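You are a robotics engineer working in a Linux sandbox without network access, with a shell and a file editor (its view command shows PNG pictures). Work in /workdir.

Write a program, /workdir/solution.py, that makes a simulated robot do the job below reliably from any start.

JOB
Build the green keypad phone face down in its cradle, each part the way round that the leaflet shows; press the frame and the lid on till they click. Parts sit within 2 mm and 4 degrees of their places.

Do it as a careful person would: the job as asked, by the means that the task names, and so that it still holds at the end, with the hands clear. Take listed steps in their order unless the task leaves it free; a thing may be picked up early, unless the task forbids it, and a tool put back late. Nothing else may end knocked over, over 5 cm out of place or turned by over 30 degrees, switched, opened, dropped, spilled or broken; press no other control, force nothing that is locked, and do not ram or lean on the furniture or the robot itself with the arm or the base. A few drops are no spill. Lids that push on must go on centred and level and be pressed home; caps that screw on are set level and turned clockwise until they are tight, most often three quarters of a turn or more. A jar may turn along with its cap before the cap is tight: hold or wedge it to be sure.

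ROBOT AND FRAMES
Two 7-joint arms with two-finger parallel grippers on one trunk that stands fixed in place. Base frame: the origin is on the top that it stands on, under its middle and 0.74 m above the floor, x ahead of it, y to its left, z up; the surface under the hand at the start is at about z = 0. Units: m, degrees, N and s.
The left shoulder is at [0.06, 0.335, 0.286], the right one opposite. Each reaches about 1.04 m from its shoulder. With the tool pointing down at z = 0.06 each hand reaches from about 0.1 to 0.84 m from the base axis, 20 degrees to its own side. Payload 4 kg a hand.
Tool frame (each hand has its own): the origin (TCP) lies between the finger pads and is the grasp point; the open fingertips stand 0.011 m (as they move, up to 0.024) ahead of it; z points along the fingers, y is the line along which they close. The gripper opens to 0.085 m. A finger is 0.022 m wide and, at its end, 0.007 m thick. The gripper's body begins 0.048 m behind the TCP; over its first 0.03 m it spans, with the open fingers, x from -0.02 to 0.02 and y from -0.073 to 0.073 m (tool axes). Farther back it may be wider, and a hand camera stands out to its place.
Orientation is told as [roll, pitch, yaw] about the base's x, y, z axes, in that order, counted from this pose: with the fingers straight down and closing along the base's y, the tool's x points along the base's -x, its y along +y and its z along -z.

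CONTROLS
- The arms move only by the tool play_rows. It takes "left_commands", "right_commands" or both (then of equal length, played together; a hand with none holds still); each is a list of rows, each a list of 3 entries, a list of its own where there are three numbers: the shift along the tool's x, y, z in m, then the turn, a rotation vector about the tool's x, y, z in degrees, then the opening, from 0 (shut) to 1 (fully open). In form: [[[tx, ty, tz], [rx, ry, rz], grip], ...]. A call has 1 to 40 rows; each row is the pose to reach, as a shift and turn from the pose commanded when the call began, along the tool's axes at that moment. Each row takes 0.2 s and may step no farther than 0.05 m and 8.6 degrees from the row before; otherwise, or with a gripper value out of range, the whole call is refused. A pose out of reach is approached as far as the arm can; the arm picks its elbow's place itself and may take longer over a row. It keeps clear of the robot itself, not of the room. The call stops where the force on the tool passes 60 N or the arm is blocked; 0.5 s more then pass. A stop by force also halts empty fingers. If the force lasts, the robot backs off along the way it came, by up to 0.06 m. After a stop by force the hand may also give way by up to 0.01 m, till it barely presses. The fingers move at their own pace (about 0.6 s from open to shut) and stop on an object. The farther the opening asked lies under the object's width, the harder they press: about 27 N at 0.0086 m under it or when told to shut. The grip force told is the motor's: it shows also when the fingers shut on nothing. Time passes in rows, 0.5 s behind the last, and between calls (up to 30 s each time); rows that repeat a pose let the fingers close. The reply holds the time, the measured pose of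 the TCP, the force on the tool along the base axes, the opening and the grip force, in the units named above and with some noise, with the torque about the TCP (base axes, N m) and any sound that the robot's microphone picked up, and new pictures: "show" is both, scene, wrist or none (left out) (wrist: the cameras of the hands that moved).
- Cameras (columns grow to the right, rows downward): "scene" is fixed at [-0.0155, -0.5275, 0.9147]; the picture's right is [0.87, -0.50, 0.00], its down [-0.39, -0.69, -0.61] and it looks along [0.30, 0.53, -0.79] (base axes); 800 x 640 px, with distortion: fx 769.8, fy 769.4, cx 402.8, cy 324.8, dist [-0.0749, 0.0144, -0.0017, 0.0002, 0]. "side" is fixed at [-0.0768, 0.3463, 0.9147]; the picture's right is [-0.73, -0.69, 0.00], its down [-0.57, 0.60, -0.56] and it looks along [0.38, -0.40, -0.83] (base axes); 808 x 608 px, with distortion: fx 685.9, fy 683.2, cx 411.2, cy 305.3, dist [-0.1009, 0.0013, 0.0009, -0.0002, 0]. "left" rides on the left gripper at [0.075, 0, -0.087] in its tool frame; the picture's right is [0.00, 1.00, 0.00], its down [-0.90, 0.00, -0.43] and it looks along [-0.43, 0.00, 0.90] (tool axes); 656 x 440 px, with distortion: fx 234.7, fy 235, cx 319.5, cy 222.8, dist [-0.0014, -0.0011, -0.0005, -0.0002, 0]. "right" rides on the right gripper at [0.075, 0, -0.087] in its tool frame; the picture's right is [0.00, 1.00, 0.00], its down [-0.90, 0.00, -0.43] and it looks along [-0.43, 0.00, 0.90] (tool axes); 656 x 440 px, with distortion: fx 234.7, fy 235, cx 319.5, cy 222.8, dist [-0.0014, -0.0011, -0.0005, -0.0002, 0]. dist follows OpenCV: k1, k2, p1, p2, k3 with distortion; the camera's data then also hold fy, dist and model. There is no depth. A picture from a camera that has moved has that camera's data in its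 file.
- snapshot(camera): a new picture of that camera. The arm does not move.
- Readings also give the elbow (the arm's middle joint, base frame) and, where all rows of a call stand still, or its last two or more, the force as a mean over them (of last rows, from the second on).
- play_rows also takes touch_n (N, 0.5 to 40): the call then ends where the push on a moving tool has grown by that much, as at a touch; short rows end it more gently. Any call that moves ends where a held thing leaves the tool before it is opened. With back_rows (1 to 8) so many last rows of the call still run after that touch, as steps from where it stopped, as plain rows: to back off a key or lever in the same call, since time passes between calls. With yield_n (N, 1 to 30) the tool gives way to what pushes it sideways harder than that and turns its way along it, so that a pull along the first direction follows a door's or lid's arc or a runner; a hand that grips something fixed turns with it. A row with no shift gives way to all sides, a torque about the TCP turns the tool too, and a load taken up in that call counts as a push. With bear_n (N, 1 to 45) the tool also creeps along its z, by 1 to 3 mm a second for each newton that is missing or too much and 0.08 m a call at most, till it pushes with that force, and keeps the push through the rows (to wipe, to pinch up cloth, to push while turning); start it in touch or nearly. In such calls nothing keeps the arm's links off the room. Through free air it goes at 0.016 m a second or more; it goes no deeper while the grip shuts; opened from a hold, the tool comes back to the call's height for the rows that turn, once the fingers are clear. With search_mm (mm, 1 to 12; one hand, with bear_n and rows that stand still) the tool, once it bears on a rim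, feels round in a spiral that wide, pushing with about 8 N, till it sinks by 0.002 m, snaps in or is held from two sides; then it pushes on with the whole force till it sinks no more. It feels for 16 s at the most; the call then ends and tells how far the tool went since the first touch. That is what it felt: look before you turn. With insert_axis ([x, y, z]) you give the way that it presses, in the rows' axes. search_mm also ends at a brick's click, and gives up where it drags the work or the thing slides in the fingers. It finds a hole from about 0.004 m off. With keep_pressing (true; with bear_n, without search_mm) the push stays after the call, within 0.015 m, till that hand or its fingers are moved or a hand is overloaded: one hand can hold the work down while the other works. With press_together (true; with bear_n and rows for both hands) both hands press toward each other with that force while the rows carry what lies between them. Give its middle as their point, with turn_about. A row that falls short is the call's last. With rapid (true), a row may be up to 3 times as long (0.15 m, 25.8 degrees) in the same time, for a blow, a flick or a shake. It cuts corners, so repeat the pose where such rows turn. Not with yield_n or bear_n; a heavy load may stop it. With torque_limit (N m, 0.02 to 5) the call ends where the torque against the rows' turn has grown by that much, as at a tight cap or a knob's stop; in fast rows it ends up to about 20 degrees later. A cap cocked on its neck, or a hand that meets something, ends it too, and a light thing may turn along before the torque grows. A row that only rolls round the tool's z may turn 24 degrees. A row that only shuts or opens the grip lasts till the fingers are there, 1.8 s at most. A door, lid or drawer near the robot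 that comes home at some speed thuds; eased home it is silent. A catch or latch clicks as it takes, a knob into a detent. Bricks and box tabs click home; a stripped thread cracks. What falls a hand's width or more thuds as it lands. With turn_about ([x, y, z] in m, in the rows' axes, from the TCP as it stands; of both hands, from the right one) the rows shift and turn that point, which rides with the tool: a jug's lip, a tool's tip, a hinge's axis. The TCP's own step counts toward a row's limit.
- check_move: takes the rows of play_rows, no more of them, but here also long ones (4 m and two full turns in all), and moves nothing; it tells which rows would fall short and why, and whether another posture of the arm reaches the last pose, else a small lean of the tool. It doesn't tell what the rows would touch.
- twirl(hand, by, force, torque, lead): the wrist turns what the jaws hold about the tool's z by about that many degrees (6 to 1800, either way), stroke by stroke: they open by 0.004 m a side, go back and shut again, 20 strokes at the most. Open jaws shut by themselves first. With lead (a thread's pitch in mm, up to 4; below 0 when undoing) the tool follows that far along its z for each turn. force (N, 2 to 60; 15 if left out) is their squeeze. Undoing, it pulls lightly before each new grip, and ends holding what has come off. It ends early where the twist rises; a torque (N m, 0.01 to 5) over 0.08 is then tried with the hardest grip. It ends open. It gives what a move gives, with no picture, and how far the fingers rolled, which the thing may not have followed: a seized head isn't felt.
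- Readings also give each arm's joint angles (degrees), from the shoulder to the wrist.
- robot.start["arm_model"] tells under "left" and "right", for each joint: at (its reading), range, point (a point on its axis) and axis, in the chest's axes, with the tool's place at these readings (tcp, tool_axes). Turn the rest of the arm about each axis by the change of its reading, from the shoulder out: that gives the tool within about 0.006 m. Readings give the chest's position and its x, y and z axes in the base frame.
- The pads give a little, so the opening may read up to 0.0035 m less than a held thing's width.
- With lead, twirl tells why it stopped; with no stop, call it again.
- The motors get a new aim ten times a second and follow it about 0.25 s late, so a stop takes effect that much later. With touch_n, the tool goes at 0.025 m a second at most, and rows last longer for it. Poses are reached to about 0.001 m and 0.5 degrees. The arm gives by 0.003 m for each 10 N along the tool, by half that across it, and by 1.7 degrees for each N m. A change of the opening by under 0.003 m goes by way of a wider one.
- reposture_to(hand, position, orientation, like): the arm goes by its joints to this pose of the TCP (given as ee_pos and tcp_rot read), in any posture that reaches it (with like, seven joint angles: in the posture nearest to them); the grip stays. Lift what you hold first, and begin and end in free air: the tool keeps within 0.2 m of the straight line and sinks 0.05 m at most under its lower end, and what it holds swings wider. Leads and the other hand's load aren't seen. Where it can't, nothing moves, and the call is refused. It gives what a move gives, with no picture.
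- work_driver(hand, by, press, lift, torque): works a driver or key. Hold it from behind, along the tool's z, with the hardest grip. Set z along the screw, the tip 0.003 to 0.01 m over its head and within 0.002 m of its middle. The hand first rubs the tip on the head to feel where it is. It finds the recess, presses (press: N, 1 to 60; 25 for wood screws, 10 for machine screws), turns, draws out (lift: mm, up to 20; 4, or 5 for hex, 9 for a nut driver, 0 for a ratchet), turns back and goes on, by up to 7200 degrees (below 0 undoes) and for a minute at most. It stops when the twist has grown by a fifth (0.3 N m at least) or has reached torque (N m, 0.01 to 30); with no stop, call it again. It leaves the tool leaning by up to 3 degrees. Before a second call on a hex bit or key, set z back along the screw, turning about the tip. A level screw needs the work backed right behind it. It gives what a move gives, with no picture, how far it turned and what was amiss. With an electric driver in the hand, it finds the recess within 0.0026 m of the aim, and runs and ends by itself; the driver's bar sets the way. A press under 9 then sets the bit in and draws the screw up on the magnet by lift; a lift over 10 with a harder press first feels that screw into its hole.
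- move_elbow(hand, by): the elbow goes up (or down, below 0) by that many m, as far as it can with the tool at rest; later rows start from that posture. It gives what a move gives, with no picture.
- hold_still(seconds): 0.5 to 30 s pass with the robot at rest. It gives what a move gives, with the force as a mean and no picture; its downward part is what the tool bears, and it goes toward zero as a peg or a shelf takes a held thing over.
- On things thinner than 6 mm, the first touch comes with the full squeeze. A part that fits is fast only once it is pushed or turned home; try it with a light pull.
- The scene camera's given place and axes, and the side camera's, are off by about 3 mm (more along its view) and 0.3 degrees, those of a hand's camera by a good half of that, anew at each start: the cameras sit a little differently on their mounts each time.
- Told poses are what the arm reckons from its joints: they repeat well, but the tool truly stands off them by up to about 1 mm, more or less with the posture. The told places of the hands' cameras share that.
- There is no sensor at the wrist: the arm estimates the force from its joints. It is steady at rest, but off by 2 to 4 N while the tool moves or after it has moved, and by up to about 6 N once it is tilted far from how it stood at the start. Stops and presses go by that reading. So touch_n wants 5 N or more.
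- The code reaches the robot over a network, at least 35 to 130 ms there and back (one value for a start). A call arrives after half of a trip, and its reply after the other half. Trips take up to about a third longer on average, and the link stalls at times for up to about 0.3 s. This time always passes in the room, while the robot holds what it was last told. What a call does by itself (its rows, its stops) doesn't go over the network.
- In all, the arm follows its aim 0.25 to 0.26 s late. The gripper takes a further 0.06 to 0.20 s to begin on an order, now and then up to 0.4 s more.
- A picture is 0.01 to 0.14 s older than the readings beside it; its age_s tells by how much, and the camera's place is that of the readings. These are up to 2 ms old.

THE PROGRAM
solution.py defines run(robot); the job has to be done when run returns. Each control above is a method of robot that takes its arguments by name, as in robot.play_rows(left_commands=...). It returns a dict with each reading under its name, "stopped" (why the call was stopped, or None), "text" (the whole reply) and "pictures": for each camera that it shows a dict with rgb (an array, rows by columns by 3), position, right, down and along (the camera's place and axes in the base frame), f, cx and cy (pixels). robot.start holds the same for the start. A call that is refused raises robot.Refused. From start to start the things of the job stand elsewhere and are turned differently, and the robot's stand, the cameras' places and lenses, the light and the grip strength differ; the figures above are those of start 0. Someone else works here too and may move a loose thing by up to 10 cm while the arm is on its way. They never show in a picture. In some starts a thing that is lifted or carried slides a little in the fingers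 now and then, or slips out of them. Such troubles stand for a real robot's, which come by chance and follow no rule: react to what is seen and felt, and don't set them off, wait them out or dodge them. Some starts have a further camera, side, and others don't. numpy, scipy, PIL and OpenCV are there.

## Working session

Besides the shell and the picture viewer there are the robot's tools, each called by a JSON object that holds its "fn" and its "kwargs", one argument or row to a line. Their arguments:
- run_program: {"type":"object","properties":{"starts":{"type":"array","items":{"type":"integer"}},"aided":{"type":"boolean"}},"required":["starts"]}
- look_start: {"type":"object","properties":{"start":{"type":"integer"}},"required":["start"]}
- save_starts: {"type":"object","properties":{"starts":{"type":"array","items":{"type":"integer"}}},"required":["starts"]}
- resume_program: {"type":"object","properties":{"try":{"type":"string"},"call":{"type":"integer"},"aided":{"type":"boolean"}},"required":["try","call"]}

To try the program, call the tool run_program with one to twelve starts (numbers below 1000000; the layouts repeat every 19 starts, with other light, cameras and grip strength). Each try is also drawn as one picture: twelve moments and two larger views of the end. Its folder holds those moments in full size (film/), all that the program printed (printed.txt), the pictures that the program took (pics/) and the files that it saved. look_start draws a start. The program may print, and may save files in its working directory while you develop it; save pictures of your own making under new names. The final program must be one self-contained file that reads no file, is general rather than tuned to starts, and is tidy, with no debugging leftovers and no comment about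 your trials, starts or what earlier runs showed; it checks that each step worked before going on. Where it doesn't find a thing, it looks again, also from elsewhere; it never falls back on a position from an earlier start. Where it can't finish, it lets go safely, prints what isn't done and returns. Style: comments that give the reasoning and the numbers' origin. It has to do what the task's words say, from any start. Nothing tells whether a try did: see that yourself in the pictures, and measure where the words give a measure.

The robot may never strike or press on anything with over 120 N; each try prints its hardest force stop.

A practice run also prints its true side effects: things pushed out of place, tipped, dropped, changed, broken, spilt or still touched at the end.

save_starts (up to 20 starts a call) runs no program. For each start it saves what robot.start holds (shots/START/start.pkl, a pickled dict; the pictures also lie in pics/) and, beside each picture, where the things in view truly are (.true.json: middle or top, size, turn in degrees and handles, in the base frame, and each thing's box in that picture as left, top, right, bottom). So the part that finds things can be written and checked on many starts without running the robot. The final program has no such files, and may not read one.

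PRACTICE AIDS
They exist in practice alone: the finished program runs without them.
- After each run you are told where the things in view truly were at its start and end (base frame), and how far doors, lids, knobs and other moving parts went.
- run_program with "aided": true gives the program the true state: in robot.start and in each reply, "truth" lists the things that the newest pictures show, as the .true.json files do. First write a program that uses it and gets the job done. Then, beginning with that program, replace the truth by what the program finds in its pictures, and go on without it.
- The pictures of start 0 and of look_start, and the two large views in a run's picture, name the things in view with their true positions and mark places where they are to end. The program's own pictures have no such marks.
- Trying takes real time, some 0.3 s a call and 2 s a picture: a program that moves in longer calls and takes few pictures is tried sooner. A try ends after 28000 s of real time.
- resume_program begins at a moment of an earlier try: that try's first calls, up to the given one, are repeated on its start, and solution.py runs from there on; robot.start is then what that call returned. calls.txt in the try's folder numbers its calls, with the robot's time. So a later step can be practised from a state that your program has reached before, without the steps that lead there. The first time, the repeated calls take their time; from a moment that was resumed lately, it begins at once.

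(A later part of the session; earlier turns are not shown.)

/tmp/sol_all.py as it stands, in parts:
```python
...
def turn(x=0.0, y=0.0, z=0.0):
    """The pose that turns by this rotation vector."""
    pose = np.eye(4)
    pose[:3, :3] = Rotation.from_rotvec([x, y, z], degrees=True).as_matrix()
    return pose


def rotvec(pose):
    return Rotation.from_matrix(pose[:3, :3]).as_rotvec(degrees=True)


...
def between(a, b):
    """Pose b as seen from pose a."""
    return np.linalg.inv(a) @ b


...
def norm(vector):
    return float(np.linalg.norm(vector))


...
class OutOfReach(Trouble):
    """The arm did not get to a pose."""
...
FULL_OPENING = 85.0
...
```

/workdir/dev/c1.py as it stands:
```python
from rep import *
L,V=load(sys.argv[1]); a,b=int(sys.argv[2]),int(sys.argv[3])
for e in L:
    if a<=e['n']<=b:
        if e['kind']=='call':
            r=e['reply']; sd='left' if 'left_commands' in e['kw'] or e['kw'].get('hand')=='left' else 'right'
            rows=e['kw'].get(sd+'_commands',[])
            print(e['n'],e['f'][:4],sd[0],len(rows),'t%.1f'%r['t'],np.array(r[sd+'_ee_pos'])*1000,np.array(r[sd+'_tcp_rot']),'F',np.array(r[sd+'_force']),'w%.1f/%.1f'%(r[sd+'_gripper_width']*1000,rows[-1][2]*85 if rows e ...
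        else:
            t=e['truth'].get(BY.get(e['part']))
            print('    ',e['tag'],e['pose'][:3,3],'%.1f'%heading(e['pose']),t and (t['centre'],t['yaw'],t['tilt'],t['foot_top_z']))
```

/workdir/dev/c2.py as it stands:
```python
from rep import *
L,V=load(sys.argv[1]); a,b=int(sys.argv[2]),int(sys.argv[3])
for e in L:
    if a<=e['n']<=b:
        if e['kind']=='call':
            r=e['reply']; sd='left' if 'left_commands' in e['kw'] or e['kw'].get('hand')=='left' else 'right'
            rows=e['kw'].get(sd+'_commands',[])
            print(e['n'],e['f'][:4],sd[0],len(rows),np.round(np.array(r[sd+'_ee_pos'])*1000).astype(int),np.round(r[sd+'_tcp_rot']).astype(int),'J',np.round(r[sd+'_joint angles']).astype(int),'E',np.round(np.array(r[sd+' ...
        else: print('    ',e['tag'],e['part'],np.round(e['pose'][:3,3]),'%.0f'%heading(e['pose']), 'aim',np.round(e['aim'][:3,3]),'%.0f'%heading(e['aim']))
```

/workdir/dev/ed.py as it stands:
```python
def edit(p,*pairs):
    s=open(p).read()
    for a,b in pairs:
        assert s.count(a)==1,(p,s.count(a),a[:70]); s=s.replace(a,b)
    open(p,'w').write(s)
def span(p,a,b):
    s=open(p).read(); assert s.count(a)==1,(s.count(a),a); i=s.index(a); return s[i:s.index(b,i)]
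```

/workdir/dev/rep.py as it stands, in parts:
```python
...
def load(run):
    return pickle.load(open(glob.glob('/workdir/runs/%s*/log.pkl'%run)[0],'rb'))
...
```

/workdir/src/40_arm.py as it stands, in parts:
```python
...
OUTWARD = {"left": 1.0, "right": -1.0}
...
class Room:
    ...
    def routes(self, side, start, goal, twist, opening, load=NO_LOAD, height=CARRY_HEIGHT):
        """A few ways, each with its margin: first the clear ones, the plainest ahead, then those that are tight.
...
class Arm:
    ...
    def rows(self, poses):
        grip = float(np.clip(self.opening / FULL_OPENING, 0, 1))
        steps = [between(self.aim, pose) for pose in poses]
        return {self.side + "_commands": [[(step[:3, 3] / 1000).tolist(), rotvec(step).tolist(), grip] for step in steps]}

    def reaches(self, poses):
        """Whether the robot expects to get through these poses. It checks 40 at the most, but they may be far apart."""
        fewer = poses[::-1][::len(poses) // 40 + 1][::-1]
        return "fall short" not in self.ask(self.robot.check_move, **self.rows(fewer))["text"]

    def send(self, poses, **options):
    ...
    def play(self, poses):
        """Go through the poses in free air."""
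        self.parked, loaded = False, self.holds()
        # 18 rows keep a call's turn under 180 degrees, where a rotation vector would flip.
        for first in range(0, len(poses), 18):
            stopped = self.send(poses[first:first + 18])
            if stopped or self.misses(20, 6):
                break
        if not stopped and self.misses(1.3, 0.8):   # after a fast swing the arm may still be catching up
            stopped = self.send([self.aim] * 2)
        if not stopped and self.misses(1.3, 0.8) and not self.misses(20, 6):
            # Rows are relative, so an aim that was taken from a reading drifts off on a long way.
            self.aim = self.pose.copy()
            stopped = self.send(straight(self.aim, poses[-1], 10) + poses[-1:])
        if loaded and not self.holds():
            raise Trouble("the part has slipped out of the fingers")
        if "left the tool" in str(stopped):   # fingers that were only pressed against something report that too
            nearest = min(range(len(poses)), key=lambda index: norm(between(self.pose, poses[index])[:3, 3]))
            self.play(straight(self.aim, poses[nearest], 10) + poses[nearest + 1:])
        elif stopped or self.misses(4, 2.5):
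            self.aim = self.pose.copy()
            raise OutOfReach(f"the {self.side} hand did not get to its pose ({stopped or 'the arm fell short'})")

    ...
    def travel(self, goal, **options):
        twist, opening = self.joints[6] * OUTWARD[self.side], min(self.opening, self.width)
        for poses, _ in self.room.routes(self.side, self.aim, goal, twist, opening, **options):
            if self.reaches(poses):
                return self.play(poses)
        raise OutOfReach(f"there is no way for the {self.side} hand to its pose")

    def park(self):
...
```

```bash
cd /workdir/dev; cat > v2.py <<'E'
from rep import *
L,V=load(sys.argv[1])
e=[e for e in L if e['kind']=='veto'][int(sys.argv[2])]
sd=list(e['kw'])[0]
print(e['text'])
for i,r in enumerate(e['kw'][sd],1): print(i,np.array(r[0])*1000,np.array(r[1]))
E
python v2.py 034_start221 0; sed -n 270,580p ../src/50_task.py
```

```text
left hand would fall short: row 16, 17, 18, 19, 22, 23, 24, 25, 26, 27, 28, 29, 30 (row 16: joint 6, 7 at its end (1 is at the shoulder); short by 0.002 m and 51.0 degrees; another posture of the arm reaches the last pose)
1 [70.0 6.3 0.0] [0.0 0.0 0.0]
2 [132.4 16.1 0.0] [0.0 0.0 0.0]
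3 [187.8 28.6 0.0] [0.0 0.0 0.0]
4 [213.1 35.7 4.2] [-0.0 0.0 -7.8]
5 [213.1 35.7 12.6] [-0.0 0.0 -23.4]
6 [213.1 35.7 21.0] [-0.0 0.0 -38.9]
7 [213.1 35.7 29.3] [-0.0 0.0 -54.5]
8 [213.1 35.7 37.7] [-0.0 0.0 -70.1]
9 [213.1 35.7 46.1] [-0.0 0.0 -85.7]
10 [213.1 35.7 54.5] [-0.0 -0.0 -101.2]
11 [213.1 35.7 62.9] [-0.0 -0.0 -116.8]
12 [213.1 35.7 71.2] [-0.0 -0.0 -132.4]
13 [213.1 35.7 79.6] [-0.0 -0.0 -148.0]
14 [213.1 35.7 88.0] [-0.0 -0.0 -163.5]
15 [213.1 35.7 96.4] [-0.0 0.0 -179.1]
16 [213.1 35.7 104.8] [0.0 0.0 165.3]
17 [213.1 35.7 113.2] [0.0 0.0 149.7]
18 [213.1 35.7 121.5] [0.0 0.0 134.2]
19 [213.1 35.7 129.9] [0.0 0.0 118.6]
20 [213.1 35.7 138.3] [0.0 0.0 103.0]
21 [154.3 102.3 138.3] [0.0 0.0 103.0]
22 [111.5 179.8 138.3] [0.0 0.0 103.0]
23 [86.7 264.5 138.3] [0.0 0.0 103.0]
24 [80.8 352.3 138.3] [0.0 0.0 103.0]
25 [94.0 439.0 138.3] [0.0 0.0 103.0]
26 [125.7 520.6 138.3] [0.0 0.0 103.0]
27 [174.1 593.1 138.3] [0.0 0.0 103.0]
28 [237.0 653.2 138.3] [0.0 0.0 103.0]
29 [311.2 698.1 138.3] [0.0 0.0 103.0]
30 [393.1 725.7 138.3] [0.0 0.0 103.0]
            return misfit + min(detour / 3000, 0.2) + 0.15 * (not self.allowing(lookalikes, 8)(pose[:3, 3]))

        lookalikes = self.lookalikes(step)
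        finds = [(doubt(misfit, pose, lookalikes), pose) for misfit, pose in self.search_table(step, LEVELS, lookalikes)
                 if misfit < FAIR_MISFIT + 0.1]
        if part.small:
            lookalikes = self.lookalikes(step, tumbled=True)
            finds += [(doubt(0.15, pose, lookalikes), pose) for view in self.views
                      for pose, _, _ in find_tumbled(part, view, shift(270, view.camera[1, 3], 10), 260, 0.8, 6)
                      if self.allowing(lookalikes)(pose[:3, 3])]
        return min(finds, key=lambda find: find[0], default=(0, None))[1]

    def leads(self, step):
        """Places to look for a lost part: the three likeliest from each of three surveys, taken from other spots."""
        for offset in (0.0, 65.0, 30.0):
            self.survey(offset)
            self.sight_parts([later for later in STEPS if later.part not in (step.part, *self.built)])
            for _ in range(3):
                lead = self.seek(step)
                if lead is not None:
                    self.note("survey", step.part, [], lead, 0, 0)
                    yield lead

    def measure(self, step, views, guess, reach, span):
        """The pose of a part that lies face up in these close views, or None."""
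        part = step.part
        allowed = self.allowing(self.lookalikes(step) if reach > 20 else ())
        finds = sorted((search(part, views, level(guess, z), reach, angles_for(step, span),
                               0.7 if part.small else 1.5, allowed) for z in range(0, 32, 4)), key=lambda find: find[0])
        misfit, starts = finds[0][0], [pose for _, pose in finds[:3]]
        if not part.small:   # it may lean on something
            starts += [starts[0] @ turn(x, y) for x in (0, -14, 14) for y in (0, -6, 6) if x or y]
        pose, support = best_fit(part.edges, views, starts, spread(step, 5, 5, 5, 4, 5), 4 if part.small else 8)
        self.note("measure", part, views, pose, misfit, support)
        return pose if support > max(FAIR_SUPPORT, misfit + 0.36) else None

    def sight_base(self, step, views, poses):
        """Renew the poses of the cradle and of the step's base from views that show the part at these poses.

        The arm's reckoning is off by a millimetre or two, differently in each posture; that drops out when seat and
        part are taken from the same pictures."""
        def clear_of(parts):
            things = [(part, self.cradle @ self.built[part]) for part in parts]
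            return [view.without((step.part, pose), *things) for view, pose in zip(views, poses)]

        order = list(self.built)
        clear, known = clear_of(order[1:]), level(self.cradle, CRADLE_LEVEL)
        pose, support = fit(CRADLE.edges, clear, self.cradle, (4, 4, 2, 0.25, 0.25, 2), known, rough=7)
        if support < 0.75:
            start = search(CRADLE, clear, known, 12, np.arange(-4, 5), 1.0)[1]
            pose, support = fit(CRADLE.edges, clear, start, (4, 4, 2, 0.25, 0.25, 2), known, rough=7)
        self.note("cradle", CRADLE, clear, pose, 0, support)
        if support < 0.6:
            raise Trouble("the cradle does not show clearly")
        self.cradle = pose
        if step.base is not CRADLE:   # the phone has some play in the cradle
            clear = clear_of(order[order.index(step.base) + 1:])
            pose, support = fit(step.base.edges, clear, self.cradle @ self.built[step.base],
                                (0.4, 0.4, 0.01, 0.01, 0.01, 0.3), rough=3)
            self.note("base", step.base, clear, pose, 0, support)
            if support > 0.7:
                self.built[step.base] = between(self.cradle, pose)

    # ---- picking

    def ground(self, part, points, margin=0):
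        """How high the mat or anything known on it stands at each of these points, this part aside."""
        heights = np.zeros(len(points))
        for thing, pose in self.things(part):
            inside = covers(thing.body, pose, points, margin)
            if inside.any():
                depth = thing.body.top - apply(np.linalg.inv(pose), points)[:, 2]
                heights = np.maximum(heights, (points[:, 2] + depth) * inside)
        return heights

    def hindrance(self, part, tool, opening, margin=0):
        """How deep the fingers would reach into anything but this part."""
        points = apply(tool, finger_points(opening))
        return max(0.0, (self.ground(part, points, margin) - points[:, 2]).max())

    def plan(self, step, pose, goal):
        """The best grip that an arm can take at the part's pose and bring to the goal, or None. The costs count
        like degrees of lean."""
        options = []
        for turned, handle in [(turned, handle) for turned in np.arange(0, 360, step.symmetry or 30)
                               for handle in handles_at(step, pose @ turn(z=turned))]:
            start = pose @ turn(z=turned)
            place = start @ handle.place
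            failures = sum(apart(place, failed) < 4 and norm(np.cross(place[:3, 1], failed[:3, 1])) < 0.08
                           for failed in self.record.failed)
            cost = handle.cost + 25 * failures + abs(wrap(heading(start) - heading(goal))) / 4
            leans = [0] if step.part.small and norm(handle.place[:2, 3]) else range(-40, 41, 5)
            for arm, flip, lean in itertools.product(self.arms.values(), (180, 0), leans):
                # Upright fingers hold best, and the camera sees best from the upper side of a lean.
                awkward = abs(lean) * (2 if step.part.height < 6.5 else 1) + 15 * (lean * (flip - 90) > 0)
                options.append((cost + awkward + 3 * (flip == 0) + 4 * (arm is not self.arm),
                                arm, turned, handle, lean, flip))
        best, least = None, np.inf
        for cost, arm, turned, handle, lean, flip in sorted(options, key=lambda option: option[0]):
            if cost >= least:
                break
            start, hold = pose @ turn(z=turned), holding(handle, lean, flip)
            margin = min(self.room.margin(arm.side, shift(z=z) @ place @ hold)
                         for place in (start, goal) for z in (0, LOOK_HEIGHT))
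            cost += 3 * max(0, 12 - margin) + 20 * sum(grip.arm is arm and norm(rotvec(between(grip.hold, hold))) < 15
                                                       for grip in self.record.unreached)
            if margin <= 0 or cost >= least:
                continue
            # A millimetre of hindrance may be an error of the pictures; each further one costs pad on the walls.
            # Things may also stand 3 mm from where they seem to.
            extra, opening = min((extra + sum(price * max(0, self.hindrance(step.part, start @ hold, opening, near) - 1)
                                              for near, price in ((0, 9), (3, 3))), opening)
                                 for extra, opening in ((0, handle.width + 8), (5, handle.width + 4.5)))
            cost += extra
            if cost < least and margin < 40:   # far from all limits the way between the two is free as well
                first, last = (shift(z=LOOK_HEIGHT) @ place @ hold for place in (start, goal))
                twist = posture(arm.side, first, 20)[2]
                _, spare = next(self.room.routes(arm.side, first, last, twist, opening), (None, -np.inf))
                cost += 8 * max(0, 6 - spare)
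            if cost < least:
                best, least = Grip(arm, turned, handle, hold, opening), cost
        self.record.grip = best
        return best

    def cramp(self, step, pose, margin=0):
        """The hindrance to the fingers at the freest handle of a part at this pose."""
        return min(self.hindrance(step.part, pose @ holding(handle, 0, 0), handle.width + 4.5, margin)
                   for handle in handles_at(step, pose))

    def failures_at(self, part, pose):
        return sum(covers(part.body, pose, failed[:3, 3], 8) for failed in self.record.failed)

    def ways_out(self, step, pose):
        """The ways to drag a part: each as its cost, the shut fingers on the part's top, and the shift."""
        part = step.part
        rim, top = apply(pose, part.rim), apply(pose, (step.pad[0], 0, step.pad[1]))

        def blocked(push):   # how much of the rim would be inside other things or within 30 mm of the leaflet
            return np.mean((self.ground(part, rim + push) > rim[:, 2] + 1.5) | ~self.allowing()(rim + push + (30, 0, 0)))

        for angle in range(0, 360, 15):
            direction = turn(z=angle)[:3, 0]
            # Next to a wall only the fingers' narrow side gets near enough, and only over the part's far edge.
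            tools = [fingertips_on(top + ahead * direction, angle) for ahead in (0, 5, min(10, part.width / 2 + 7))]
            tool = next((tool for tool in tools if self.hindrance(part, tool, 0, 1) < 0.5), None)
            repeats = sum(direction @ earlier > 0.7 for earlier in self.record.drags)
            for distance in range(5, 141, 5) if tool is not None else ():
                push = direction * distance
                if blocked(push) > blocked(0) or self.hindrance(part, shift(*push) @ tool, 0) > 0.5:
                    break
                if distance >= 15 and distance % 10:
                    under = self.ground(part, rim + push, 2)
                    there = level(shift(*push) @ pose, under.max())
                    # Room at any handle will do, but room at the best one is better, and so is even ground.
                    cramps = [self.cramp(either, there, 4) for either in (step, step._replace(handles=step.handles[:1]))]
                    cost = np.maximum(cramps, 1) @ (10, 3) + 25 * (np.ptp(under) > 1) + 15 * repeats + distance / 4
                    yield cost, tool, shift(*push)

    def drag(self, step, pose):
        """Slide a part that has fallen among other things to where the fingers have more room. The fingertips' rubber
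        grips its top better than the mat holds it. Returns about where it is then, or None if there is no way."""
        if self.on_phone(pose):   # its guides are in the way
            return None
        for _, tool, push in sorted(self.ways_out(step, pose), key=lambda way: way[0]):
            options = [(min(self.room.margin(arm.side, place) for place in (either, push @ either)), arm, either)
                       for arm in self.arms.values() for either in (tool, tool @ turn(z=180))]
            margin, arm, tool = max(options, key=lambda option: min(option[0], 10) + (option[1] is self.arm))
            if margin > 0:
                print(f"The {step.part.name} leaves no room for the fingers.")
                self.use(arm)
                arm.opening = 0.0
                arm.travel(shift(z=15) @ tool)
                arm.feel(shift(z=-8) @ tool, 1.5)
                arm.send(straight(arm.aim, push @ arm.aim, 3.6), bear_n=7)   # the reading is off by up to 4 N
                self.note("dragged", step.part, [], push @ pose, norm(push[:3, 3]), 0)
                arm.rise(max(10, CARRY_HEIGHT - tips_height(arm.aim, 0)))
                self.record.failed = []
                self.record.drags.append(push[:3, 3] / norm(push[:3, 3]))
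                return push @ pose
        return None

    def look_over(self, grip, pose):
        """Two close views of a part at this pose, the last from over the grip."""
        arm, over = grip.arm, shift(z=LOOK_HEIGHT) @ pose @ grip.hold
        self.use(arm)
        arm.opening = FULL_OPENING
        steps = ((0, 50, 0), (0, -50, 0), (0, 50, 25), (0, -50, 25), (45, 0, 0), (-45, 0, 0), (0, 0, 30))
        beside = arm.freest([shift(*apply(turn(z=heading(over)), step)) @ over for step in steps])
        views = []
        for stop in (beside, over):
            arm.travel(stop)
            views.append(arm.look())
        return views

    def approach(self, step):
        """Bring a hand over the part, face up, and measure it from two sides; returns the grip and the part's pose."""
        part, record, leads, drags = step.part, self.record, self.leads(step), 0
        for _ in range(16):
            guess = self.lying[part] if part in self.lying else next(leads, None)
            if guess is None:
                break
            grip, pose = self.plan(step, guess, self.seat(step)), None
            if grip:
                views = self.look_over(grip, guess @ turn(z=grip.turned))
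                pose = self.measure(step, views, guess, 16, 45)
            self.lying.pop(part, None)
            if pose is not None and apart(guess, pose) < 10 and norm(rotvec(between(guess, pose))) < 12:
                self.lying[part] = record.last_seen = pose
                stuck = self.cramp(step, pose) > 2.5 + 2 * drags or self.failures_at(part, pose) > 1
                moved = self.drag(step, pose) if stuck else None
                if moved is not None:
                    self.lying[part], drags = moved, drags + 1
                    continue
                grip = record.grip = self.plan(step, pose, self.seat(step)) or grip   # the close look may change it
                pose = pose @ turn(z=grip.turned)
                self.use(grip.arm)
                grip.arm.opening = FULL_OPENING
                grip.arm.travel(shift(z=LOOK_HEIGHT) @ pose @ grip.hold)
                return grip, pose
            if grip and pose is None:   # someone may have moved it by up to 100 mm
                pose = self.measure(step, views[1:], guess, 110, 360)
            if grip and pose is None and part.small:
                pose = self.right(step, guess)
                leads = leads if pose is None else self.leads(step)
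            if pose is None:
                record.mistaken.append(guess)
            else:
                self.lying[part] = record.last_seen = pose
        record.mistaken = []
        raise Trouble(f"the {part.name} is not to be found")

    def see_held(self, step, view, held, just_gripped=False):
        """The held part in the tool's frame. The pads fix its place across them and its yaw.

        The camera rides along, so a shift along the pads and one along the fingers look much alike. Closing may lift
        a part by a millimetre or two and does not shift it; later on, a larger change has to be a slide."""
        def loose(along, up):
            roll, pitch = (0.3, 0.3) if part.small else (2.0, 2.0)
            return (along, 0.4, up, roll, pitch, 0.3) if abs(held[1, 1]) > 0.7 else (0.4, along, up, pitch, roll, 0.3)

        part, start = step.part, view.tool @ held
        pose, support = fit(part.edges, [view], start, loose(0.3, 1.5) if just_gripped else loose(0.6, 0.5))
        if support < FAIR_SUPPORT or abs(between(start, pose)[2, 3]) > 2.5:
            pose, support = fit(part.edges, [view], search(part, [view], start, 12, [0], 0.7)[1], loose(3, 0.5))
        self.note("held", part, [view], pose, 0, support)
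        # Between the fingers a small part may lie in shade too deep to show its edges.
        return between(view.tool, pose) if support > FAIR_SUPPORT else held

    def pick(self, step, grip, pose):
        """Take the part up; returns its pose in the tool's frame."""
        part, arm, handle = step.part, grip.arm, grip.handle
        self.record.failed.append(pose @ handle.place)
        arm.opening = handle.width + 8
        # High enough for the fingers to be over whatever stands beside the part.
        lift = max(part.height + 4 - handle.place[2, 3], self.hindrance(part, pose @ grip.hold, arm.opening, 3) + 3)
        arm.move(lifted(grip, pose, lift), 12)
        view = arm.look()
        pose, support = fit(part.edges, [view], pose, spread(step, 2, 2, 0.3, 0.3, 1), rough=3)
        self.note("last", part, [view], pose, 0, support)
        if support < FAIR_SUPPORT:
            raise Trouble(f"the {part.name} is no longer under the hand")
        # Two pictures give the height to 1 mm, a touch beside the walls to 0.3 mm: the fingertips come down on the
        # part's own ground, on the board under its stand, or beside the can on the logic board.
        floors = [part.body.top] if part is LOGIC_BOARD else [0, BOARD_LEVEL - STAND_LEVEL]
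        if grip.opening != arm.opening:
            arm.set_opening(grip.opening)
        arm.move(lifted(grip, pose, lift))
        arm.feel(lifted(grip, pose, floors[-1] - 7 - handle.place[2, 3]), 1.5)
        floor = tips_height(between(pose @ handle.place, arm.pose), arm.width) + handle.place[2, 3]
        self.note("ground", part, [], pose, floor, 0)
        if self.on_phone(pose):   # there the fingers may have gone down past its base
            floor = max(floor, min(0, self.seat(step)[2, 3] - pose[2, 3]))
        elif tilt(pose) < 2.5 or part is LOGIC_BOARD:
            for height in floors:
                if abs(floor - height) < 3:
                    pose, floor = pose @ shift(z=floor - height), height
                    pose = fit(part.edges, [view], pose, spread(step, 2, 2, 0.01, 0.3, 1))[0]
        if floor > handle.place[2, 3] + handle.depth - 1.2:
            raise Trouble(f"the fingers met something on the way down to the {part.name}")
        arm.settle(lifted(grip, pose, max(-1.5 * self.record.misses, floor + 0.5 - handle.place[2, 3])), 0.45)
        # Fingers that shut in one go flick a light part up when one of them meets it first. So they first push it to
        # the middle without clamping it; 3 mm under its width then squeeze with about 10 N.
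        arm.set_opening(handle.width + 1.2)
        arm.set_opening(handle.width - 3)
        if arm.holds() and arm.squeeze < FIRM:
            arm.set_opening(handle.width - 6.5)
        self.note("closed", part, [], pose, arm.width, arm.squeeze)
        if abs(arm.width - handle.width) > 2 or not arm.holds():
            self.record.misses += 1
            raise Trouble(f"the fingers closed to {arm.width:.1f} mm on the {part.name}")
        # Closing centres the part and squares it to the pads; its height and its place along the pads stay.
        x, _, z = between(arm.pose, pose @ grip.hold)[:3, 3]
        held = shift(x, 0, z) @ np.linalg.inv(grip.hold)
        arm.rise(max(12, CARRY_HEIGHT - tips_height(arm.pose, arm.width, apply(held, part.rim))), 5)
        del self.lying[part]
        self.record.failed.pop()
        return self.see_held(step, arm.look(), held, just_gripped=True)

    # ---- turning a small part face up

    def find_clearing(self):
        """An arm and a spot of bare mat, with a heading, where that arm can lean its hand both ways."""
        self.survey()
        points = grid(level(self.cradle, 0), 75, 4.0)
        bare = (paint_maps(self.views, points, ["mat"])["mat"] < 0.45) & self.allowing()(points)
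        space = cv2.distanceTransform(np.pad(bare, 1).astype(np.uint8), cv2.DIST_L2, 5)[1:-1:5, 1:-1:5] * 4
        holds = [holding(walls(15, 0.3, 6, [0])[0], lean, 0) for lean in (0, *TURNING_LEANS)]
        options = []
        # The leaning fingers need 36 mm of bare mat all round.
        for point in points[::5, ::5][space >= min(36, 0.8 * space.max())]:
            for arm, angle in itertools.product(self.arms.values(), range(0, 360, 45)):
```

```bash
cd /workdir/dev; cat > e1.py <<'E'
from ed import *
edit('/workdir/src/40_arm.py',
('''        grip = float(np.clip(self.opening / FULL_OPENING, 0, 1))
        steps = [between(self.aim, pose) for pose in poses]
        return {self.side + "_commands": [[(step[:3, 3] / 1000).tolist(), rotvec(step).tolist(), grip] for step in steps]}
''','''        grip = float(np.clip(self.opening / FULL_OPENING, 0, 1))
        rows, turned = [], np.zeros(3)
        for step in (between(self.aim, pose) for pose in poses):
            # Past half a turn a rotation vector flips, which the robot would take for a swing the other way round.
            short = rotvec(step)
            turned = min(short, short * (1 - 360 / max(norm(short), 1e-6)), key=lambda either: norm(either - turned))
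            rows.append([(step[:3, 3] / 1000).tolist(), turned.tolist(), grip])
        return {self.side + "_commands": rows}
'''),
('''        # 18 rows keep a call's turn under 180 degrees, where a rotation vector would flip.
''','''        # The pose is checked every 18 rows, about a third of a turn.
'''),
('''        twist, opening = self.joints[6] * OUTWARD[self.side], min(self.opening, self.width)
        for poses, _ in self.room.routes(self.side, self.aim, goal, twist, opening, **options):
            if self.reaches(poses):
                return self.play(poses)
        raise OutOfReach(f"there is no way for the {self.side} hand to its pose")
''','''        """Take the first route that the robot expects to get through. Failing that the plainest is tried all the
        same: the arm may lag on the way and still arrive, and it keeps clear of the robot by itself."""
        twist, opening = self.joints[6] * OUTWARD[self.side], min(self.opening, self.width)
        doubtful = []
        for poses, _ in self.room.routes(self.side, self.aim, goal, twist, opening, **options):
            if self.reaches(poses):
                return self.play(poses)
            doubtful.append(poses)
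        if not doubtful:
            raise OutOfReach(f"there is no way for the {self.side} hand to its pose")
        return self.play(doubtful[0])
'''))
E
python e1.py; cd ..; ./mk.sh; cat src/20_models.py
```

```text
1702 solution.py


# ------------------------------------------------------------------ what the things look like

# A paint is a box in the colour space of View: lightness, red over green, blue over yellow.
# The boxes hold what the hand cameras show of each surface in light and shade, once the mat is balanced.
PAINTS = {
    "black": ((3.0, 4.35), (-0.10, 0.08), (-0.05, 0.20)),
    "glass": ((3.0, 4.60), (-0.30, 0.04), (-0.05, 0.20)),   # black that mirrors, amid green
    "dark": ((3.0, 4.50), (-0.04, 0.16), (-0.25, 0.12)),    # a narrow black into which gold or copper bleeds
    "jet": ((3.0, 4.05), (-0.04, 0.16), (-0.25, 0.12)),     # darker than anything else is in the hand's shadow
    "slate": ((3.9, 4.65), (-0.04, 0.04), (-0.02, 0.07)),
    "cream": ((4.9, 5.62), (0.00, 0.07), (-0.18, -0.07)),
    "white": ((4.8, 5.62), (-0.01, 0.06), (-0.07, 0.00)),
    "green": ((3.6, 5.00), (-0.80, -0.42), (-0.08, 0.03)),
    "blue": ((4.2, 5.00), (-0.48, -0.12), (0.20, 0.75)),
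    "gold": ((4.5, 5.55), (0.08, 0.27), (-0.75, -0.28)),
    "orange": ((4.2, 5.20), (0.27, 0.58), (-1.30, -0.55)),
    "copper": ((4.2, 5.05), (0.18, 0.42), (-0.80, -0.25)),
    "red": ((4.1, 5.00), (0.42, 1.10), (-0.60, -0.15)),
    "pale": ((4.8, 5.62), (-0.01, 0.25), (-0.15, 0.02)),   # a small bright patch into which red bleeds
    "paper": ((4.3, 5.62), (-0.01, 0.07), (-0.14, -0.02)),
    "board": ((4.6, 5.50), (-0.085, -0.025), (0.05, 0.15)),
    "mat": ((4.4, 5.30), (-0.27, -0.17), (0.01, 0.09)),
}

SLACK = np.array([0.2, 0.06, 0.06])   # in each channel, a difference that is just clear to see

# A face is a prism over an outline (anticlockwise), from one height to another; a print has no thickness.
Face = collections.namedtuple("Face", "outline low top paint")
# Samples of edges: foot and top of the wall, the directions outward and along, the paints on both sides, and
# whether the edge belongs to a narrow stripe, which a rough pose would mistake for its neighbour.
Edges = collections.namedtuple("Edges", "low top normal tangent inside outside narrow")


def alike(paint, other):
    return all(a[0] < b[1] and b[0] < a[1] for a, b in zip(PAINTS[paint], PAINTS[other]))


def box(u0, u1, v0, v1, corner=0.0):
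    corners = [(u1 - corner, v1 - corner), (u0 + corner, v1 - corner), (u0 + corner, v0 + corner),
               (u1 - corner, v0 + corner)]
    angles = np.radians(np.linspace(0, 90, 7 if corner else 1))
    return np.vstack([np.add(centre, corner * np.c_[np.cos(angles + k * np.pi / 2), np.sin(angles + k * np.pi / 2)])
                      for k, centre in enumerate(corners)])


def disc(u, v, radius):
    angles = np.linspace(0, 2 * np.pi, 48, endpoint=False)
    return np.c_[u + radius * np.cos(angles), v + radius * np.sin(angles)]


def along(outline, spacing):
    """Evenly spaced points on an outline with their outward normals."""
    sides = np.roll(outline, -1, axis=0) - outline
    lengths = np.linalg.norm(sides, axis=1)
    ends = np.cumsum(lengths)
    count = max(8, int(ends[-1] / spacing))
    runs = (np.arange(count) + 0.5) / count * ends[-1]
    index = np.searchsorted(ends, runs)
    direction = sides[index] / lengths[index, None]
    points = outline[index] + direction * (runs - ends[index] + lengths[index])[:, None]
    return points, direction[:, ::-1] * (1, -1)


class Model:
    """A thing as its body and the faces on it, in its own frame: u toward the phone's top end, v across, z up
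    from its underside. From these come probes (spots of known paint) and edge samples."""

    def __init__(self, name, faces, height=None):
        self.name, self.faces = name, faces
        self.body = faces[0]
        self.length, self.width = np.ptp(self.body.outline, axis=0)
        self.height = height or max(face.top for face in faces)
        self.small = self.length < 30
        self.rim = np.pad(along(self.body.outline, 3)[0], ((0, 0), (0, 1)))   # points round its underside
        self.sample_edges()
        self.place_probes()

    def uppermost(self, point, below):
        """The number of the last face before this one that covers the point, or -1."""
        covering = [index for index, face in enumerate(self.faces[:below])
                    if cv2.pointPolygonTest(face.outline.astype(np.float32), tuple(map(float, point)), False) > 0]
        return covering[-1] if covering else -1

    def sample_edges(self):
        samples = []
        for index, face in enumerate(self.faces):
            narrow = not self.small and np.ptp(face.outline, axis=0).min() < 3
            for point, normal in zip(*along(face.outline, 0.7 if self.small else 1.5)):
                if self.uppermost(point - 0.5 * normal, len(self.faces)) == index:
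                    under = self.uppermost(point + 0.7 * normal, index)
                    samples.append(((*point, face.low), (*point, face.top), (*normal, 0), (-normal[1], normal[0], 0),
                                    face.paint or "", under >= 0 and self.faces[under].paint or "", narrow))
        self.edges = Edges(*map(np.array, zip(*samples)))

    def place_probes(self):
        """Groups of spots: one for each paint, and a ring round the body where its paint must not be.

        Colours bleed by about two pixels, so the spots keep 3 mm from borders where there is room for that."""
        cell = 0.25
        origin = self.body.outline.min(axis=0) - 1
        paints = np.zeros((np.ptp(self.body.outline, axis=0)[::-1] / cell + 9).astype(int), np.uint8)
        names = [None] + list(dict.fromkeys(face.paint for face in self.faces if face.paint))
        for face in self.faces:
            cv2.fillPoly(paints, [np.round((face.outline - origin) / cell).astype(np.int32)], names.index(face.paint))
        points, normals = along(self.body.outline, (self.length + self.width) / 12)
        around = "jet" if self.body.paint == "dark" else self.body.paint
        self.probes = [(around, False, points + (2.5 if self.small else 3.5) * normals)]
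        for number, paint in enumerate(names[1:], 1):
            depth = cv2.distanceTransform((paints == number).astype(np.uint8), cv2.DIST_L2, 5) * cell
            spots = np.argwhere(depth >= min(3.0, 0.7 * depth.max()))[:, ::-1] * cell + origin
            chosen = [spots[0]]
            gaps = np.full(len(spots), np.inf)
            for _ in range(10 if self.small or number > 1 else 28):   # each as far as can be from those before
                gaps = np.minimum(gaps, np.linalg.norm(spots - chosen[-1], axis=1))
                chosen.append(spots[gaps.argmax()])
            self.probes.append((paint, True, np.array(chosen)))


def printed(outline, height, paint):
    return Face(outline, height, height, paint)


def block(name, length, width, height, paint):
    return Model(name, [Face(box(-length / 2, length / 2, -width / 2, width / 2), 0, height, paint)])


# All sizes were measured in close pictures from the hand cameras.
PHONE = box(-63, 63, -27, 27, 7)
CRADLE = Model("cradle", [
    Face(box(-82.15, 82.15, -41.9, 41.9, 7), -12, 0, "cream"),
    printed(np.array([[80, 0], [70, 10], [70, -10]], float), 0.3, "red")])
SHELL = Model("front shell", [
    Face(PHONE, 0, 3.4, "green"),
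    printed(box(-0.3, 43.5, -17.9, 17.9, 1), 1.5, "glass"),
    printed(box(-49.9, -8.8, -19.8, 19.8, 3), 1.5, None)], height=8.4)
EARPIECE = Model("earpiece", [
    Face(box(-9, 9, -4.5, 4.5, 2), 0, 2.8, "dark"),
    printed(box(-5.5, 5.5, -3.05, 3.05, 2.5), 3.2, "gold")])
DISPLAY = Model("display", [
    Face(box(-25, 25, -19.9, 19.9), 0, 3, "white"),
    printed(box(-24.8, -10.8, -12, 12), 3.4, "orange")])
KEYPAD = Model("keypad", [
    Face(box(-23, 23, -22, 22, 2.5), 0, 3, "white"),
    printed(box(17.3, 21.2, -15, 15), 3.3, "blue")]
    + [printed(disc(u, v, 1.5), 3.2, None) for u in (-19, -11, -3, 5, 13) for v in (-13, 0, 13)])
LOGIC_BOARD = Model("logic board", [
    Face(np.array([(60.3, 17.5), (53.3, 17.5), (53.3, 24.45), (-53.3, 24.45), (-53.3, 17.5), (-60.3, 17.5),
                   (-60.3, -17.5), (-53.3, -17.5), (-53.3, -24.45), (53.3, -24.45), (53.3, -17.5), (60.3, -17.5)]),
         0, 1.7, "blue"),
    printed(box(-47.5, -21.6, 0.5, 17.3, 1), 2.8, "gold"),
    printed(box(-1.8, 22.1, -12.9, 12.9, 1), 5, "white")])
FRAME = Model("middle frame", [Face(PHONE, 0, 7, "slate")]
              + [printed(box(-0.6, 4.5, v - 1.25, v + 1.25), 7.3, "gold") for v in (-6, -10, -14)], height=12)
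MOTOR = Model("vibration motor", [
    Face(box(-8, 8, -3.5, 3.5, 1), 0, 5.7, "red"),
    printed(box(-4.1, 4.1, -2.05, 2.05), 6, "pale")])
CAMERA = Model("square camera", [
    Face(box(-5.5, 5.5, -5.5, 5.5, 1), 0, 4.8, "copper"),
    printed(disc(0, 0, 4.35), 6, "dark")])
LOUDSPEAKER = Model("loudspeaker", [
    Face(disc(0, 0, 10), 0, 5.7, "white"),
    printed(disc(0, 0, 7.85), 6, "black")])
BATTERY = Model("battery", [
    Face(box(-28, 28, -19, 19, 1.5), 0, 6, "cream"),
    printed(box(19, 27.8, -18.8, 18.8), 6, "red")])
LID = Model("lid", [Face(PHONE, 0, 9, "green"), printed(disc(50.2, 0, 6.65), 9.2, "glass")]
            + [printed(box(u - 0.9, u + 0.9, -18, 18), 9, None) for u in range(-50, -15, 5)])
```

{"fn": "run_program", "kwargs": {
  "starts": [221,316,300,310,319],
  "aided": true
}}

```text
start 221: the program ran to its end; ended at 780 s after 610 calls; force stops 0; side effects: none; picture: runs/035_start221/film.png
truly, at the start (base frame, m): front shell middle [0.267, 0.133, 0.019], turned -77.0 degrees; rubber keypad middle [0.145, 0.105, 0.017], turned -77.0 degrees; small display middle [0.165, 0.014, 0.017], turned -77.0 degrees; earpiece middle [0.166, -0.309, 0.017], turned -96.0 degrees; logic board middle [0.287, 0.041, 0.017], turned -77.0 degrees; round loudspeaker middle [0.211, -0.314, 0.018], turned -96.0 degrees; square camera middle [0.205, -0.37, 0.018], turned -96.0 degrees; vibration motor middle [0.16, -0.365, 0.018], turned -96.0 degrees; slim battery middle [0.193, -0.25, 0.018], turned -96.0 degrees; middle frame middle [0.123, -0.454, 0.01], turned -40.0 degrees; battery lid middle [0.284, -0.456, 0.009], turned -154.0 degrees; keypad phone leaflet middle [0.55, -0.222, 0.133], turned -99.0 degrees; rear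 parts board middle [0.266, -0.316, 0.008], turned -96.0 degrees; white phone screen middle [0.34, -0.815, 0.016], turned -90.0 degrees; pink phone body middle [0.24, -0.815, 0.019], turned -90.0 degrees
truly, at the end (base frame, m): front shell middle [0.35, -0.12, 0.016], turned -90.0 degrees; rubber keypad middle [0.32, -0.12, 0.015], turned -90.0 degrees; small display middle [0.372, -0.12, 0.015], turned -90.0 degrees; earpiece middle [0.405, -0.12, 0.015], turned 91.0 degrees; logic board middle [0.35, -0.12, 0.019], turned -90.0 degrees; round loudspeaker middle [0.376, -0.112, 0.026], turned -97.0 degrees; square camera middle [0.4, -0.12, 0.027], turned -90.0 degrees; vibration motor middle [0.377, -0.135, 0.026], turned -90.0 degrees; slim battery middle [0.329, -0.12, 0.027], turned -91.0 degrees; middle frame middle [0.35, -0.12, 0.022], turned -90.0 degrees; battery lid middle [0.35, -0.12, 0.028], turned -90.0 degrees; rear parts board middle [0.266, -0.316, 0.008], turned -96.0 degrees; front parts board middle [0.233, 0.077, 0.008], turned -77.0 degrees; camera rest middle [0.3, 0.64, 0.008], turned -90.0 degrees; keypad phone leaflet middle [0.551, -0.227, 0.133], turned -100.0 degrees; orange phone cover middle [0.35, 0.5, 0.031], turned -90.0 degrees
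Trying again: the left hand did not get to its pose (the arm fell short).
The phone is built; the frame and the lid have clicked.
calls 610 t 780.1

start 316: the program ran to its end; ended at 709 s after 605 calls; force stops 0; side effects: none; picture: runs/035_start316/film.png
truly, at the start (base frame, m): front shell middle [0.267, 0.133, 0.019], turned -77.0 degrees; rubber keypad middle [0.145, 0.105, 0.017], turned -77.0 degrees; small display middle [0.165, 0.014, 0.017], turned -77.0 degrees; earpiece middle [0.166, -0.309, 0.017], turned -97.0 degrees; logic board middle [0.287, 0.041, 0.017], turned -77.0 degrees; round loudspeaker middle [0.211, -0.314, 0.018], turned -97.0 degrees; square camera middle [0.205, -0.37, 0.018], turned -97.0 degrees; vibration motor middle [0.16, -0.365, 0.018], turned -97.0 degrees; slim battery middle [0.193, -0.25, 0.018], turned -97.0 degrees; middle frame middle [0.123, -0.454, 0.01], turned -40.0 degrees; battery lid middle [0.284, -0.457, 0.009], turned -154.0 degrees; keypad phone leaflet middle [0.55, -0.222, 0.133], turned -99.0 degrees; front parts board middle [0.233, 0.077, 0.008], turned -77.0 degrees; white phone screen middle [0.34, -0.815, 0.016], turned -90.0 degrees; rear parts board middle [0.266, -0.316, 0.008], turned -97.0 degrees; pink phone body middle [0.24, -0.815, 0.019], turned -90.0 degrees
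truly, at the end (base frame, m): front shell middle [0.35, -0.12, 0.016], turned -90.0 degrees; rubber keypad middle [0.32, -0.12, 0.015], turned -90.0 degrees; small display middle [0.372, -0.12, 0.015], turned -90.0 degrees; earpiece middle [0.405, -0.12, 0.015], turned 89.0 degrees; logic board middle [0.351, -0.12, 0.019], turned -90.0 degrees; round loudspeaker middle [0.376, -0.112, 0.026], turned -97.0 degrees; square camera middle [0.401, -0.12, 0.027], turned -90.0 degrees; vibration motor middle [0.377, -0.135, 0.026], turned -90.0 degrees; slim battery middle [0.329, -0.12, 0.027], turned -91.0 degrees; middle frame middle [0.35, -0.12, 0.022], turned -91.0 degrees; battery lid middle [0.35, -0.12, 0.028], turned -90.0 degrees; keypad phone leaflet middle [0.55, -0.222, 0.133], turned -99.0 degrees; rear parts board middle [0.266, -0.316, 0.008], turned -97.0 degrees; front parts board middle [0.233, 0.077, 0.008], turned -77.0 degrees; orange phone cover middle [0.35, 0.5, 0.031], turned -90.0 degrees
The phone is built; the frame and the lid have clicked.
calls 605 t 708.7

start 300: the program ran to its end; ended at 856 s after 757 calls; force stops 0; side effects: none; picture: runs/035_start300/film.png
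truly, at the start (base frame, m): front shell middle [0.353, 0.148, 0.019], turned -86.0 degrees; rubber keypad middle [0.228, 0.14, 0.017], turned -86.0 degrees; small display middle [0.234, 0.046, 0.017], turned -86.0 degrees; earpiece middle [0.246, -0.319, 0.017], turned -105.0 degrees; logic board middle [0.359, 0.054, 0.017], turned -86.0 degrees; round loudspeaker middle [0.29, -0.331, 0.018], turned -105.0 degrees; square camera middle [0.275, -0.385, 0.018], turned -105.0 degrees; vibration motor middle [0.232, -0.373, 0.018], turned -105.0 degrees; slim battery middle [0.281, -0.264, 0.018], turned -105.0 degrees; middle frame middle [0.168, -0.447, 0.006], turned 58.0 degrees; battery lid middle [0.219, -0.137, 0.004], turned -1.0 degrees; keypad phone leaflet middle [0.598, -0.125, 0.133], turned -90.0 degrees; front parts board middle [0.311, 0.098, 0.008], turned -86.0 degrees; rear parts board middle [0.344, -0.341, 0.008], turned -105.0 degrees; red scrap tray middle [0.31, 0.345, 0.011], turned -90.0 degrees
truly, at the end (base frame, m): front shell middle [0.35, -0.12, 0.016], turned -90.0 degrees; rubber keypad middle [0.321, -0.121, 0.015], turned -90.0 degrees; small display middle [0.372, -0.121, 0.015], turned -90.0 degrees; earpiece middle [0.405, -0.121, 0.015], turned -89.0 degrees; logic board middle [0.351, -0.121, 0.019], turned -90.0 degrees; round loudspeaker middle [0.376, -0.112, 0.026], turned -105.0 degrees; square camera middle [0.4, -0.12, 0.027], turned -90.0 degrees; vibration motor middle [0.376, -0.136, 0.026], turned -90.0 degrees; slim battery middle [0.328, -0.12, 0.027], turned -90.0 degrees; middle frame middle [0.35, -0.12, 0.022], turned -90.0 degrees; battery lid middle [0.35, -0.12, 0.028], turned -90.0 degrees; keypad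 phone leaflet middle [0.598, -0.125, 0.133], turned -90.0 degrees; black rubber pad middle [0.14, -0.815, 0.018], turned -90.0 degrees; pink phone body middle [0.24, -0.815, 0.019], turned -90.0 degrees; phone parts board middle [0.24, -0.815, 0.008], turned -90.0 degrees; rear parts board middle [0.344, -0.341, 0.008], turned -105.0 degrees
Trying again: the part has slipped out of the fingers.
Trying again: the part has slipped out of the fingers.
Trying again: the part has slipped out of the fingers.
Trying again: the part has slipped out of the fingers.
The phone is built; the frame and the lid have clicked.
calls 757 t 855.6

start 310: the program ran to its end; ended at 586 s after 572 calls; force stops 0; side effects: none; picture: runs/035_start310/film.png
truly, at the start (base frame, m): front shell middle [0.319, 0.282, 0.019], turned -103.0 degrees; rubber keypad middle [0.197, 0.309, 0.017], turned -103.0 degrees; small display middle [0.176, 0.217, 0.017], turned -103.0 degrees; earpiece middle [0.225, -0.059, 0.017], turned -97.0 degrees; logic board middle [0.298, 0.19, 0.017], turned -103.0 degrees; round loudspeaker middle [0.269, -0.064, 0.018], turned -97.0 degrees; square camera middle [0.263, -0.12, 0.018], turned -97.0 degrees; vibration motor middle [0.218, -0.114, 0.018], turned -97.0 degrees; slim battery middle [0.252, 0.0, 0.018], turned -97.0 degrees; middle frame middle [0.207, -0.293, 0.006], turned -83.0 degrees; battery lid middle [0.387, -0.177, 0.012], turned 17.0 degrees; rear parts board middle [0.325, -0.067, 0.008], turned -97.0 degrees; keypad phone leaflet middle [0.597, 0.148, 0.133], turned -82.0 degrees; front parts board middle [0.264, 0.245, 0.008], turned -103.0 degrees; red scrap tray middle [0.31, 0.545, 0.011],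 turned -90.0 degrees
truly, at the end (base frame, m): front shell middle [0.35, 0.08, 0.016], turned -90.0 degrees; small display middle [0.372, 0.079, 0.015], turned -90.0 degrees; earpiece middle [0.405, 0.079, 0.015], turned -89.0 degrees; logic board middle [0.35, 0.08, 0.019], turned -90.0 degrees; round loudspeaker middle [0.376, 0.088, 0.026], turned -98.0 degrees; square camera middle [0.4, 0.08, 0.027], turned -90.0 degrees; vibration motor middle [0.376, 0.065, 0.026], turned -90.0 degrees; slim battery middle [0.328, 0.08, 0.027], turned -90.0 degrees; middle frame middle [0.35, 0.08, 0.022], turned -90.0 degrees; battery lid middle [0.35, 0.08, 0.028], turned -90.0 degrees; keypad phone leaflet middle [0.597, 0.148, 0.133], turned -82.0 degrees; black rubber pad middle [0.14, -0.615, 0.018], turned -90.0 degrees; rear parts board middle [0.325, -0.067, 0.008], turned -97.0 degrees; pink phone body middle [0.24, -0.615, 0.019], turned -90.0 degrees; phone parts board middle [0.24, -0.615, 0.008], turned -90.0 degrees; front parts board middle [0.264, 0.245, 0.008], turned -103.0 degrees
Trying again: the lid is not to be seen at its place.
The phone is built; the frame and the lid have clicked.
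calls 572 t 585.6

start 319: the program ran to its end; ended at 617 s after 577 calls; force stops 0; side effects: none; picture: runs/035_start319/film.png
truly, at the start (base frame, m): front shell middle [0.353, 0.148, 0.019], turned -86.0 degrees; rubber keypad middle [0.228, 0.14, 0.017], turned -86.0 degrees; small display middle [0.234, 0.046, 0.017], turned -86.0 degrees; earpiece middle [0.246, -0.319, 0.017], turned -105.0 degrees; logic board middle [0.359, 0.054, 0.017], turned -86.0 degrees; round loudspeaker middle [0.29, -0.331, 0.018], turned -105.0 degrees; square camera middle [0.275, -0.385, 0.018], turned -105.0 degrees; vibration motor middle [0.232, -0.373, 0.018], turned -105.0 degrees; slim battery middle [0.281, -0.264, 0.018], turned -105.0 degrees; middle frame middle [0.168, -0.447, 0.006], turned 58.0 degrees; battery lid middle [0.219, -0.137, 0.004], turned -1.0 degrees; front parts board middle [0.311, 0.098, 0.008], turned -86.0 degrees; keypad phone leaflet middle [0.598, -0.125, 0.133], turned -90.0 degrees; rear parts board middle [0.344, -0.341, 0.008], turned -105.0 degrees; red scrap tray middle [0.31, 0.345, 0.011], turned -90.0 degrees
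truly, at the end (base frame, m): front shell middle [0.35, -0.12, 0.016], turned -90.0 degrees; rubber keypad middle [0.32, -0.121, 0.015], turned -90.0 degrees; small display middle [0.372, -0.12, 0.015], turned -90.0 degrees; earpiece middle [0.405, -0.12, 0.015], turned -92.0 degrees; logic board middle [0.35, -0.121, 0.019], turned -90.0 degrees; round loudspeaker middle [0.377, -0.112, 0.026], turned -105.0 degrees; square camera middle [0.4, -0.12, 0.027], turned -90.0 degrees; vibration motor middle [0.376, -0.136, 0.026], turned -90.0 degrees; slim battery middle [0.328, -0.12, 0.027], turned -90.0 degrees; middle frame middle [0.35, -0.12, 0.022], turned -90.0 degrees; battery lid middle [0.35, -0.12, 0.028], turned -90.0 degrees; keypad phone leaflet middle [0.598, -0.125, 0.133], turned -90.0 degrees; black rubber pad middle [0.14, -0.815, 0.018], turned -90.0 degrees; pink phone body middle [0.24, -0.815, 0.019], turned -90.0 degrees; phone parts board middle [0.24, -0.815, 0.008], turned -90.0 degrees; rear parts board middle [0.344, -0.341, 0.008], turned -105.0 degrees
The phone is built; the frame and the lid have clicked.
calls 577 t 617.2
```

```bash
cd /workdir/dev; sed -i "s/^        else: print/        elif e['kind']=='veto': print('   veto',e['text'][-170:])\n        else: print/" c1.py c2.py; cat > v3.py <<'E'
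from rep import *
for r in sorted(glob.glob('/workdir/runs/%s*/log.pkl'%sys.argv[1])):
    L,V=pickle.load(open(r,'rb'))
    v=[e for e in L if e['kind']=='veto']
    print(r.split('/')[3],'vetoes',len(v),[e['n'] for e in v][:40])
    for e in L:
        if e['kind']=='note' and e['tag']=='trouble': print('   trouble',e['n'],e['part'])
E
python v3.py 035; python rep.py 035_start310 lid
```

```text
035_start221 vetoes 6 [276, 277, 278, 279, 280, 281]
   trouble 286 middle frame
035_start300 vetoes 0 []
   trouble 191 keypad
   trouble 248 keypad
   trouble 325 logic board
   trouble 403 middle frame
035_start310 vetoes 0 []
   trouble 551 lid
035_start316 vetoes 0 []
035_start319 vetoes 0 []
== 035_start310
31 l survey  lid 0.04 0.00 [1.3 -0.9 3.0 0.0 0.0 1.0] z 0-23 t6
513 l measure lid 0.04 0.99 [0.0 0.1 6.1 -2.3 -5.9 -0.1] z 0-23 t6
517 l last    lid 0.00 0.99 [0.3 0.1 6.0 -2.4 -5.7 0.0] z 0-23 t6
519 l ground  lid 0.59 0.00 [0.3 0.1 6.0 -2.4 -5.7 0.0] z 0-23 t6
522 l closed  lid 54.00 14.10 [1.3 -0.2 6.0 -2.4 -5.7 0.0] z 0-23 t6
524 l held    lid 0.00 0.98 [1.1 -0.5 6.6 -2.5 -5.7 -0.1] z 39-63 t6 in tool [0.1 -0.2 22.6]
527 l held    lid 0.00 0.98 [-0.8 0.3 -0.8 0.3 0.2 0.3] z 42-51 t0 in tool [0.1 -0.1 22.6]
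529 l held    lid 0.00 0.98 [-0.9 0.0 -0.3 0.0 0.5 -0.0] z 35-45 t0 in tool [0.1 -0.1 22.6]
532 l over    lid 0.00 0.00 [-0.1 -0.2 -0.4 0.1 0.4 -0.0] z 32-41 t0 seat [-0.3 -0.2 7.6 0.1 0.1 0.2]
533 l down    lid -1.55 -0.00 [0.0 0.6 -0.5 0.1 0.3 -0.0] z 23-32 t0 seat [-0.1 -0.4 -1.5 0.1 0.0 0.2]
539 l seated  lid 0.00 0.97 [-0.2 -0.3 -0.3 -0.2 0.1 0.0] z 23-32 t0 seat [-0.3 0.1 -1.4 -0.1 -0.1 0.1]
543 l touch   lid -1.27 -1.37 [0.1 0.1 32.9 0.2 -180.0 -0.2] z 23-32 t0
544 l press   lid 15.00 1.00 [0.3 0.9 32.3 -0.2 179.9 0.2] z 23-32 t0
551 l seated  lid 0.00 0.34 [0.8 -0.2 -0.6 -1.4 1.3 -0.2] z 23-32 t0 seat [1.1 0.0 -1.9 -1.4 1.5 -0.2]
551 l trouble lid 0.00 0.00 [56.0 0.8 42.1 -0.0 -179.7 -0.0] z 23-32 t0
559 l seated  lid 0.00 0.97 [-0.4 -0.4 -0.2 0.0 0.3 -0.0] z 23-32 t0 seat [-0.0 0.1 -1.1 0.1 0.2 0.1]
563 l touch   lid -1.15 -1.12 [-0.8 -0.1 32.9 -0.0 -179.8 -0.2] z 23-32 t0
564 l press   lid 15.00 1.00 [-0.7 0.8 31.9 -0.0 -179.9 -0.3] z 23-32 t0
571 l seated  lid 0.00 0.98 [-0.6 -0.4 0.0 -0.1 0.6 -0.0] z 23-32 t0 seat [-0.7 0.1 -0.8 -0.1 0.1 0.1]
```

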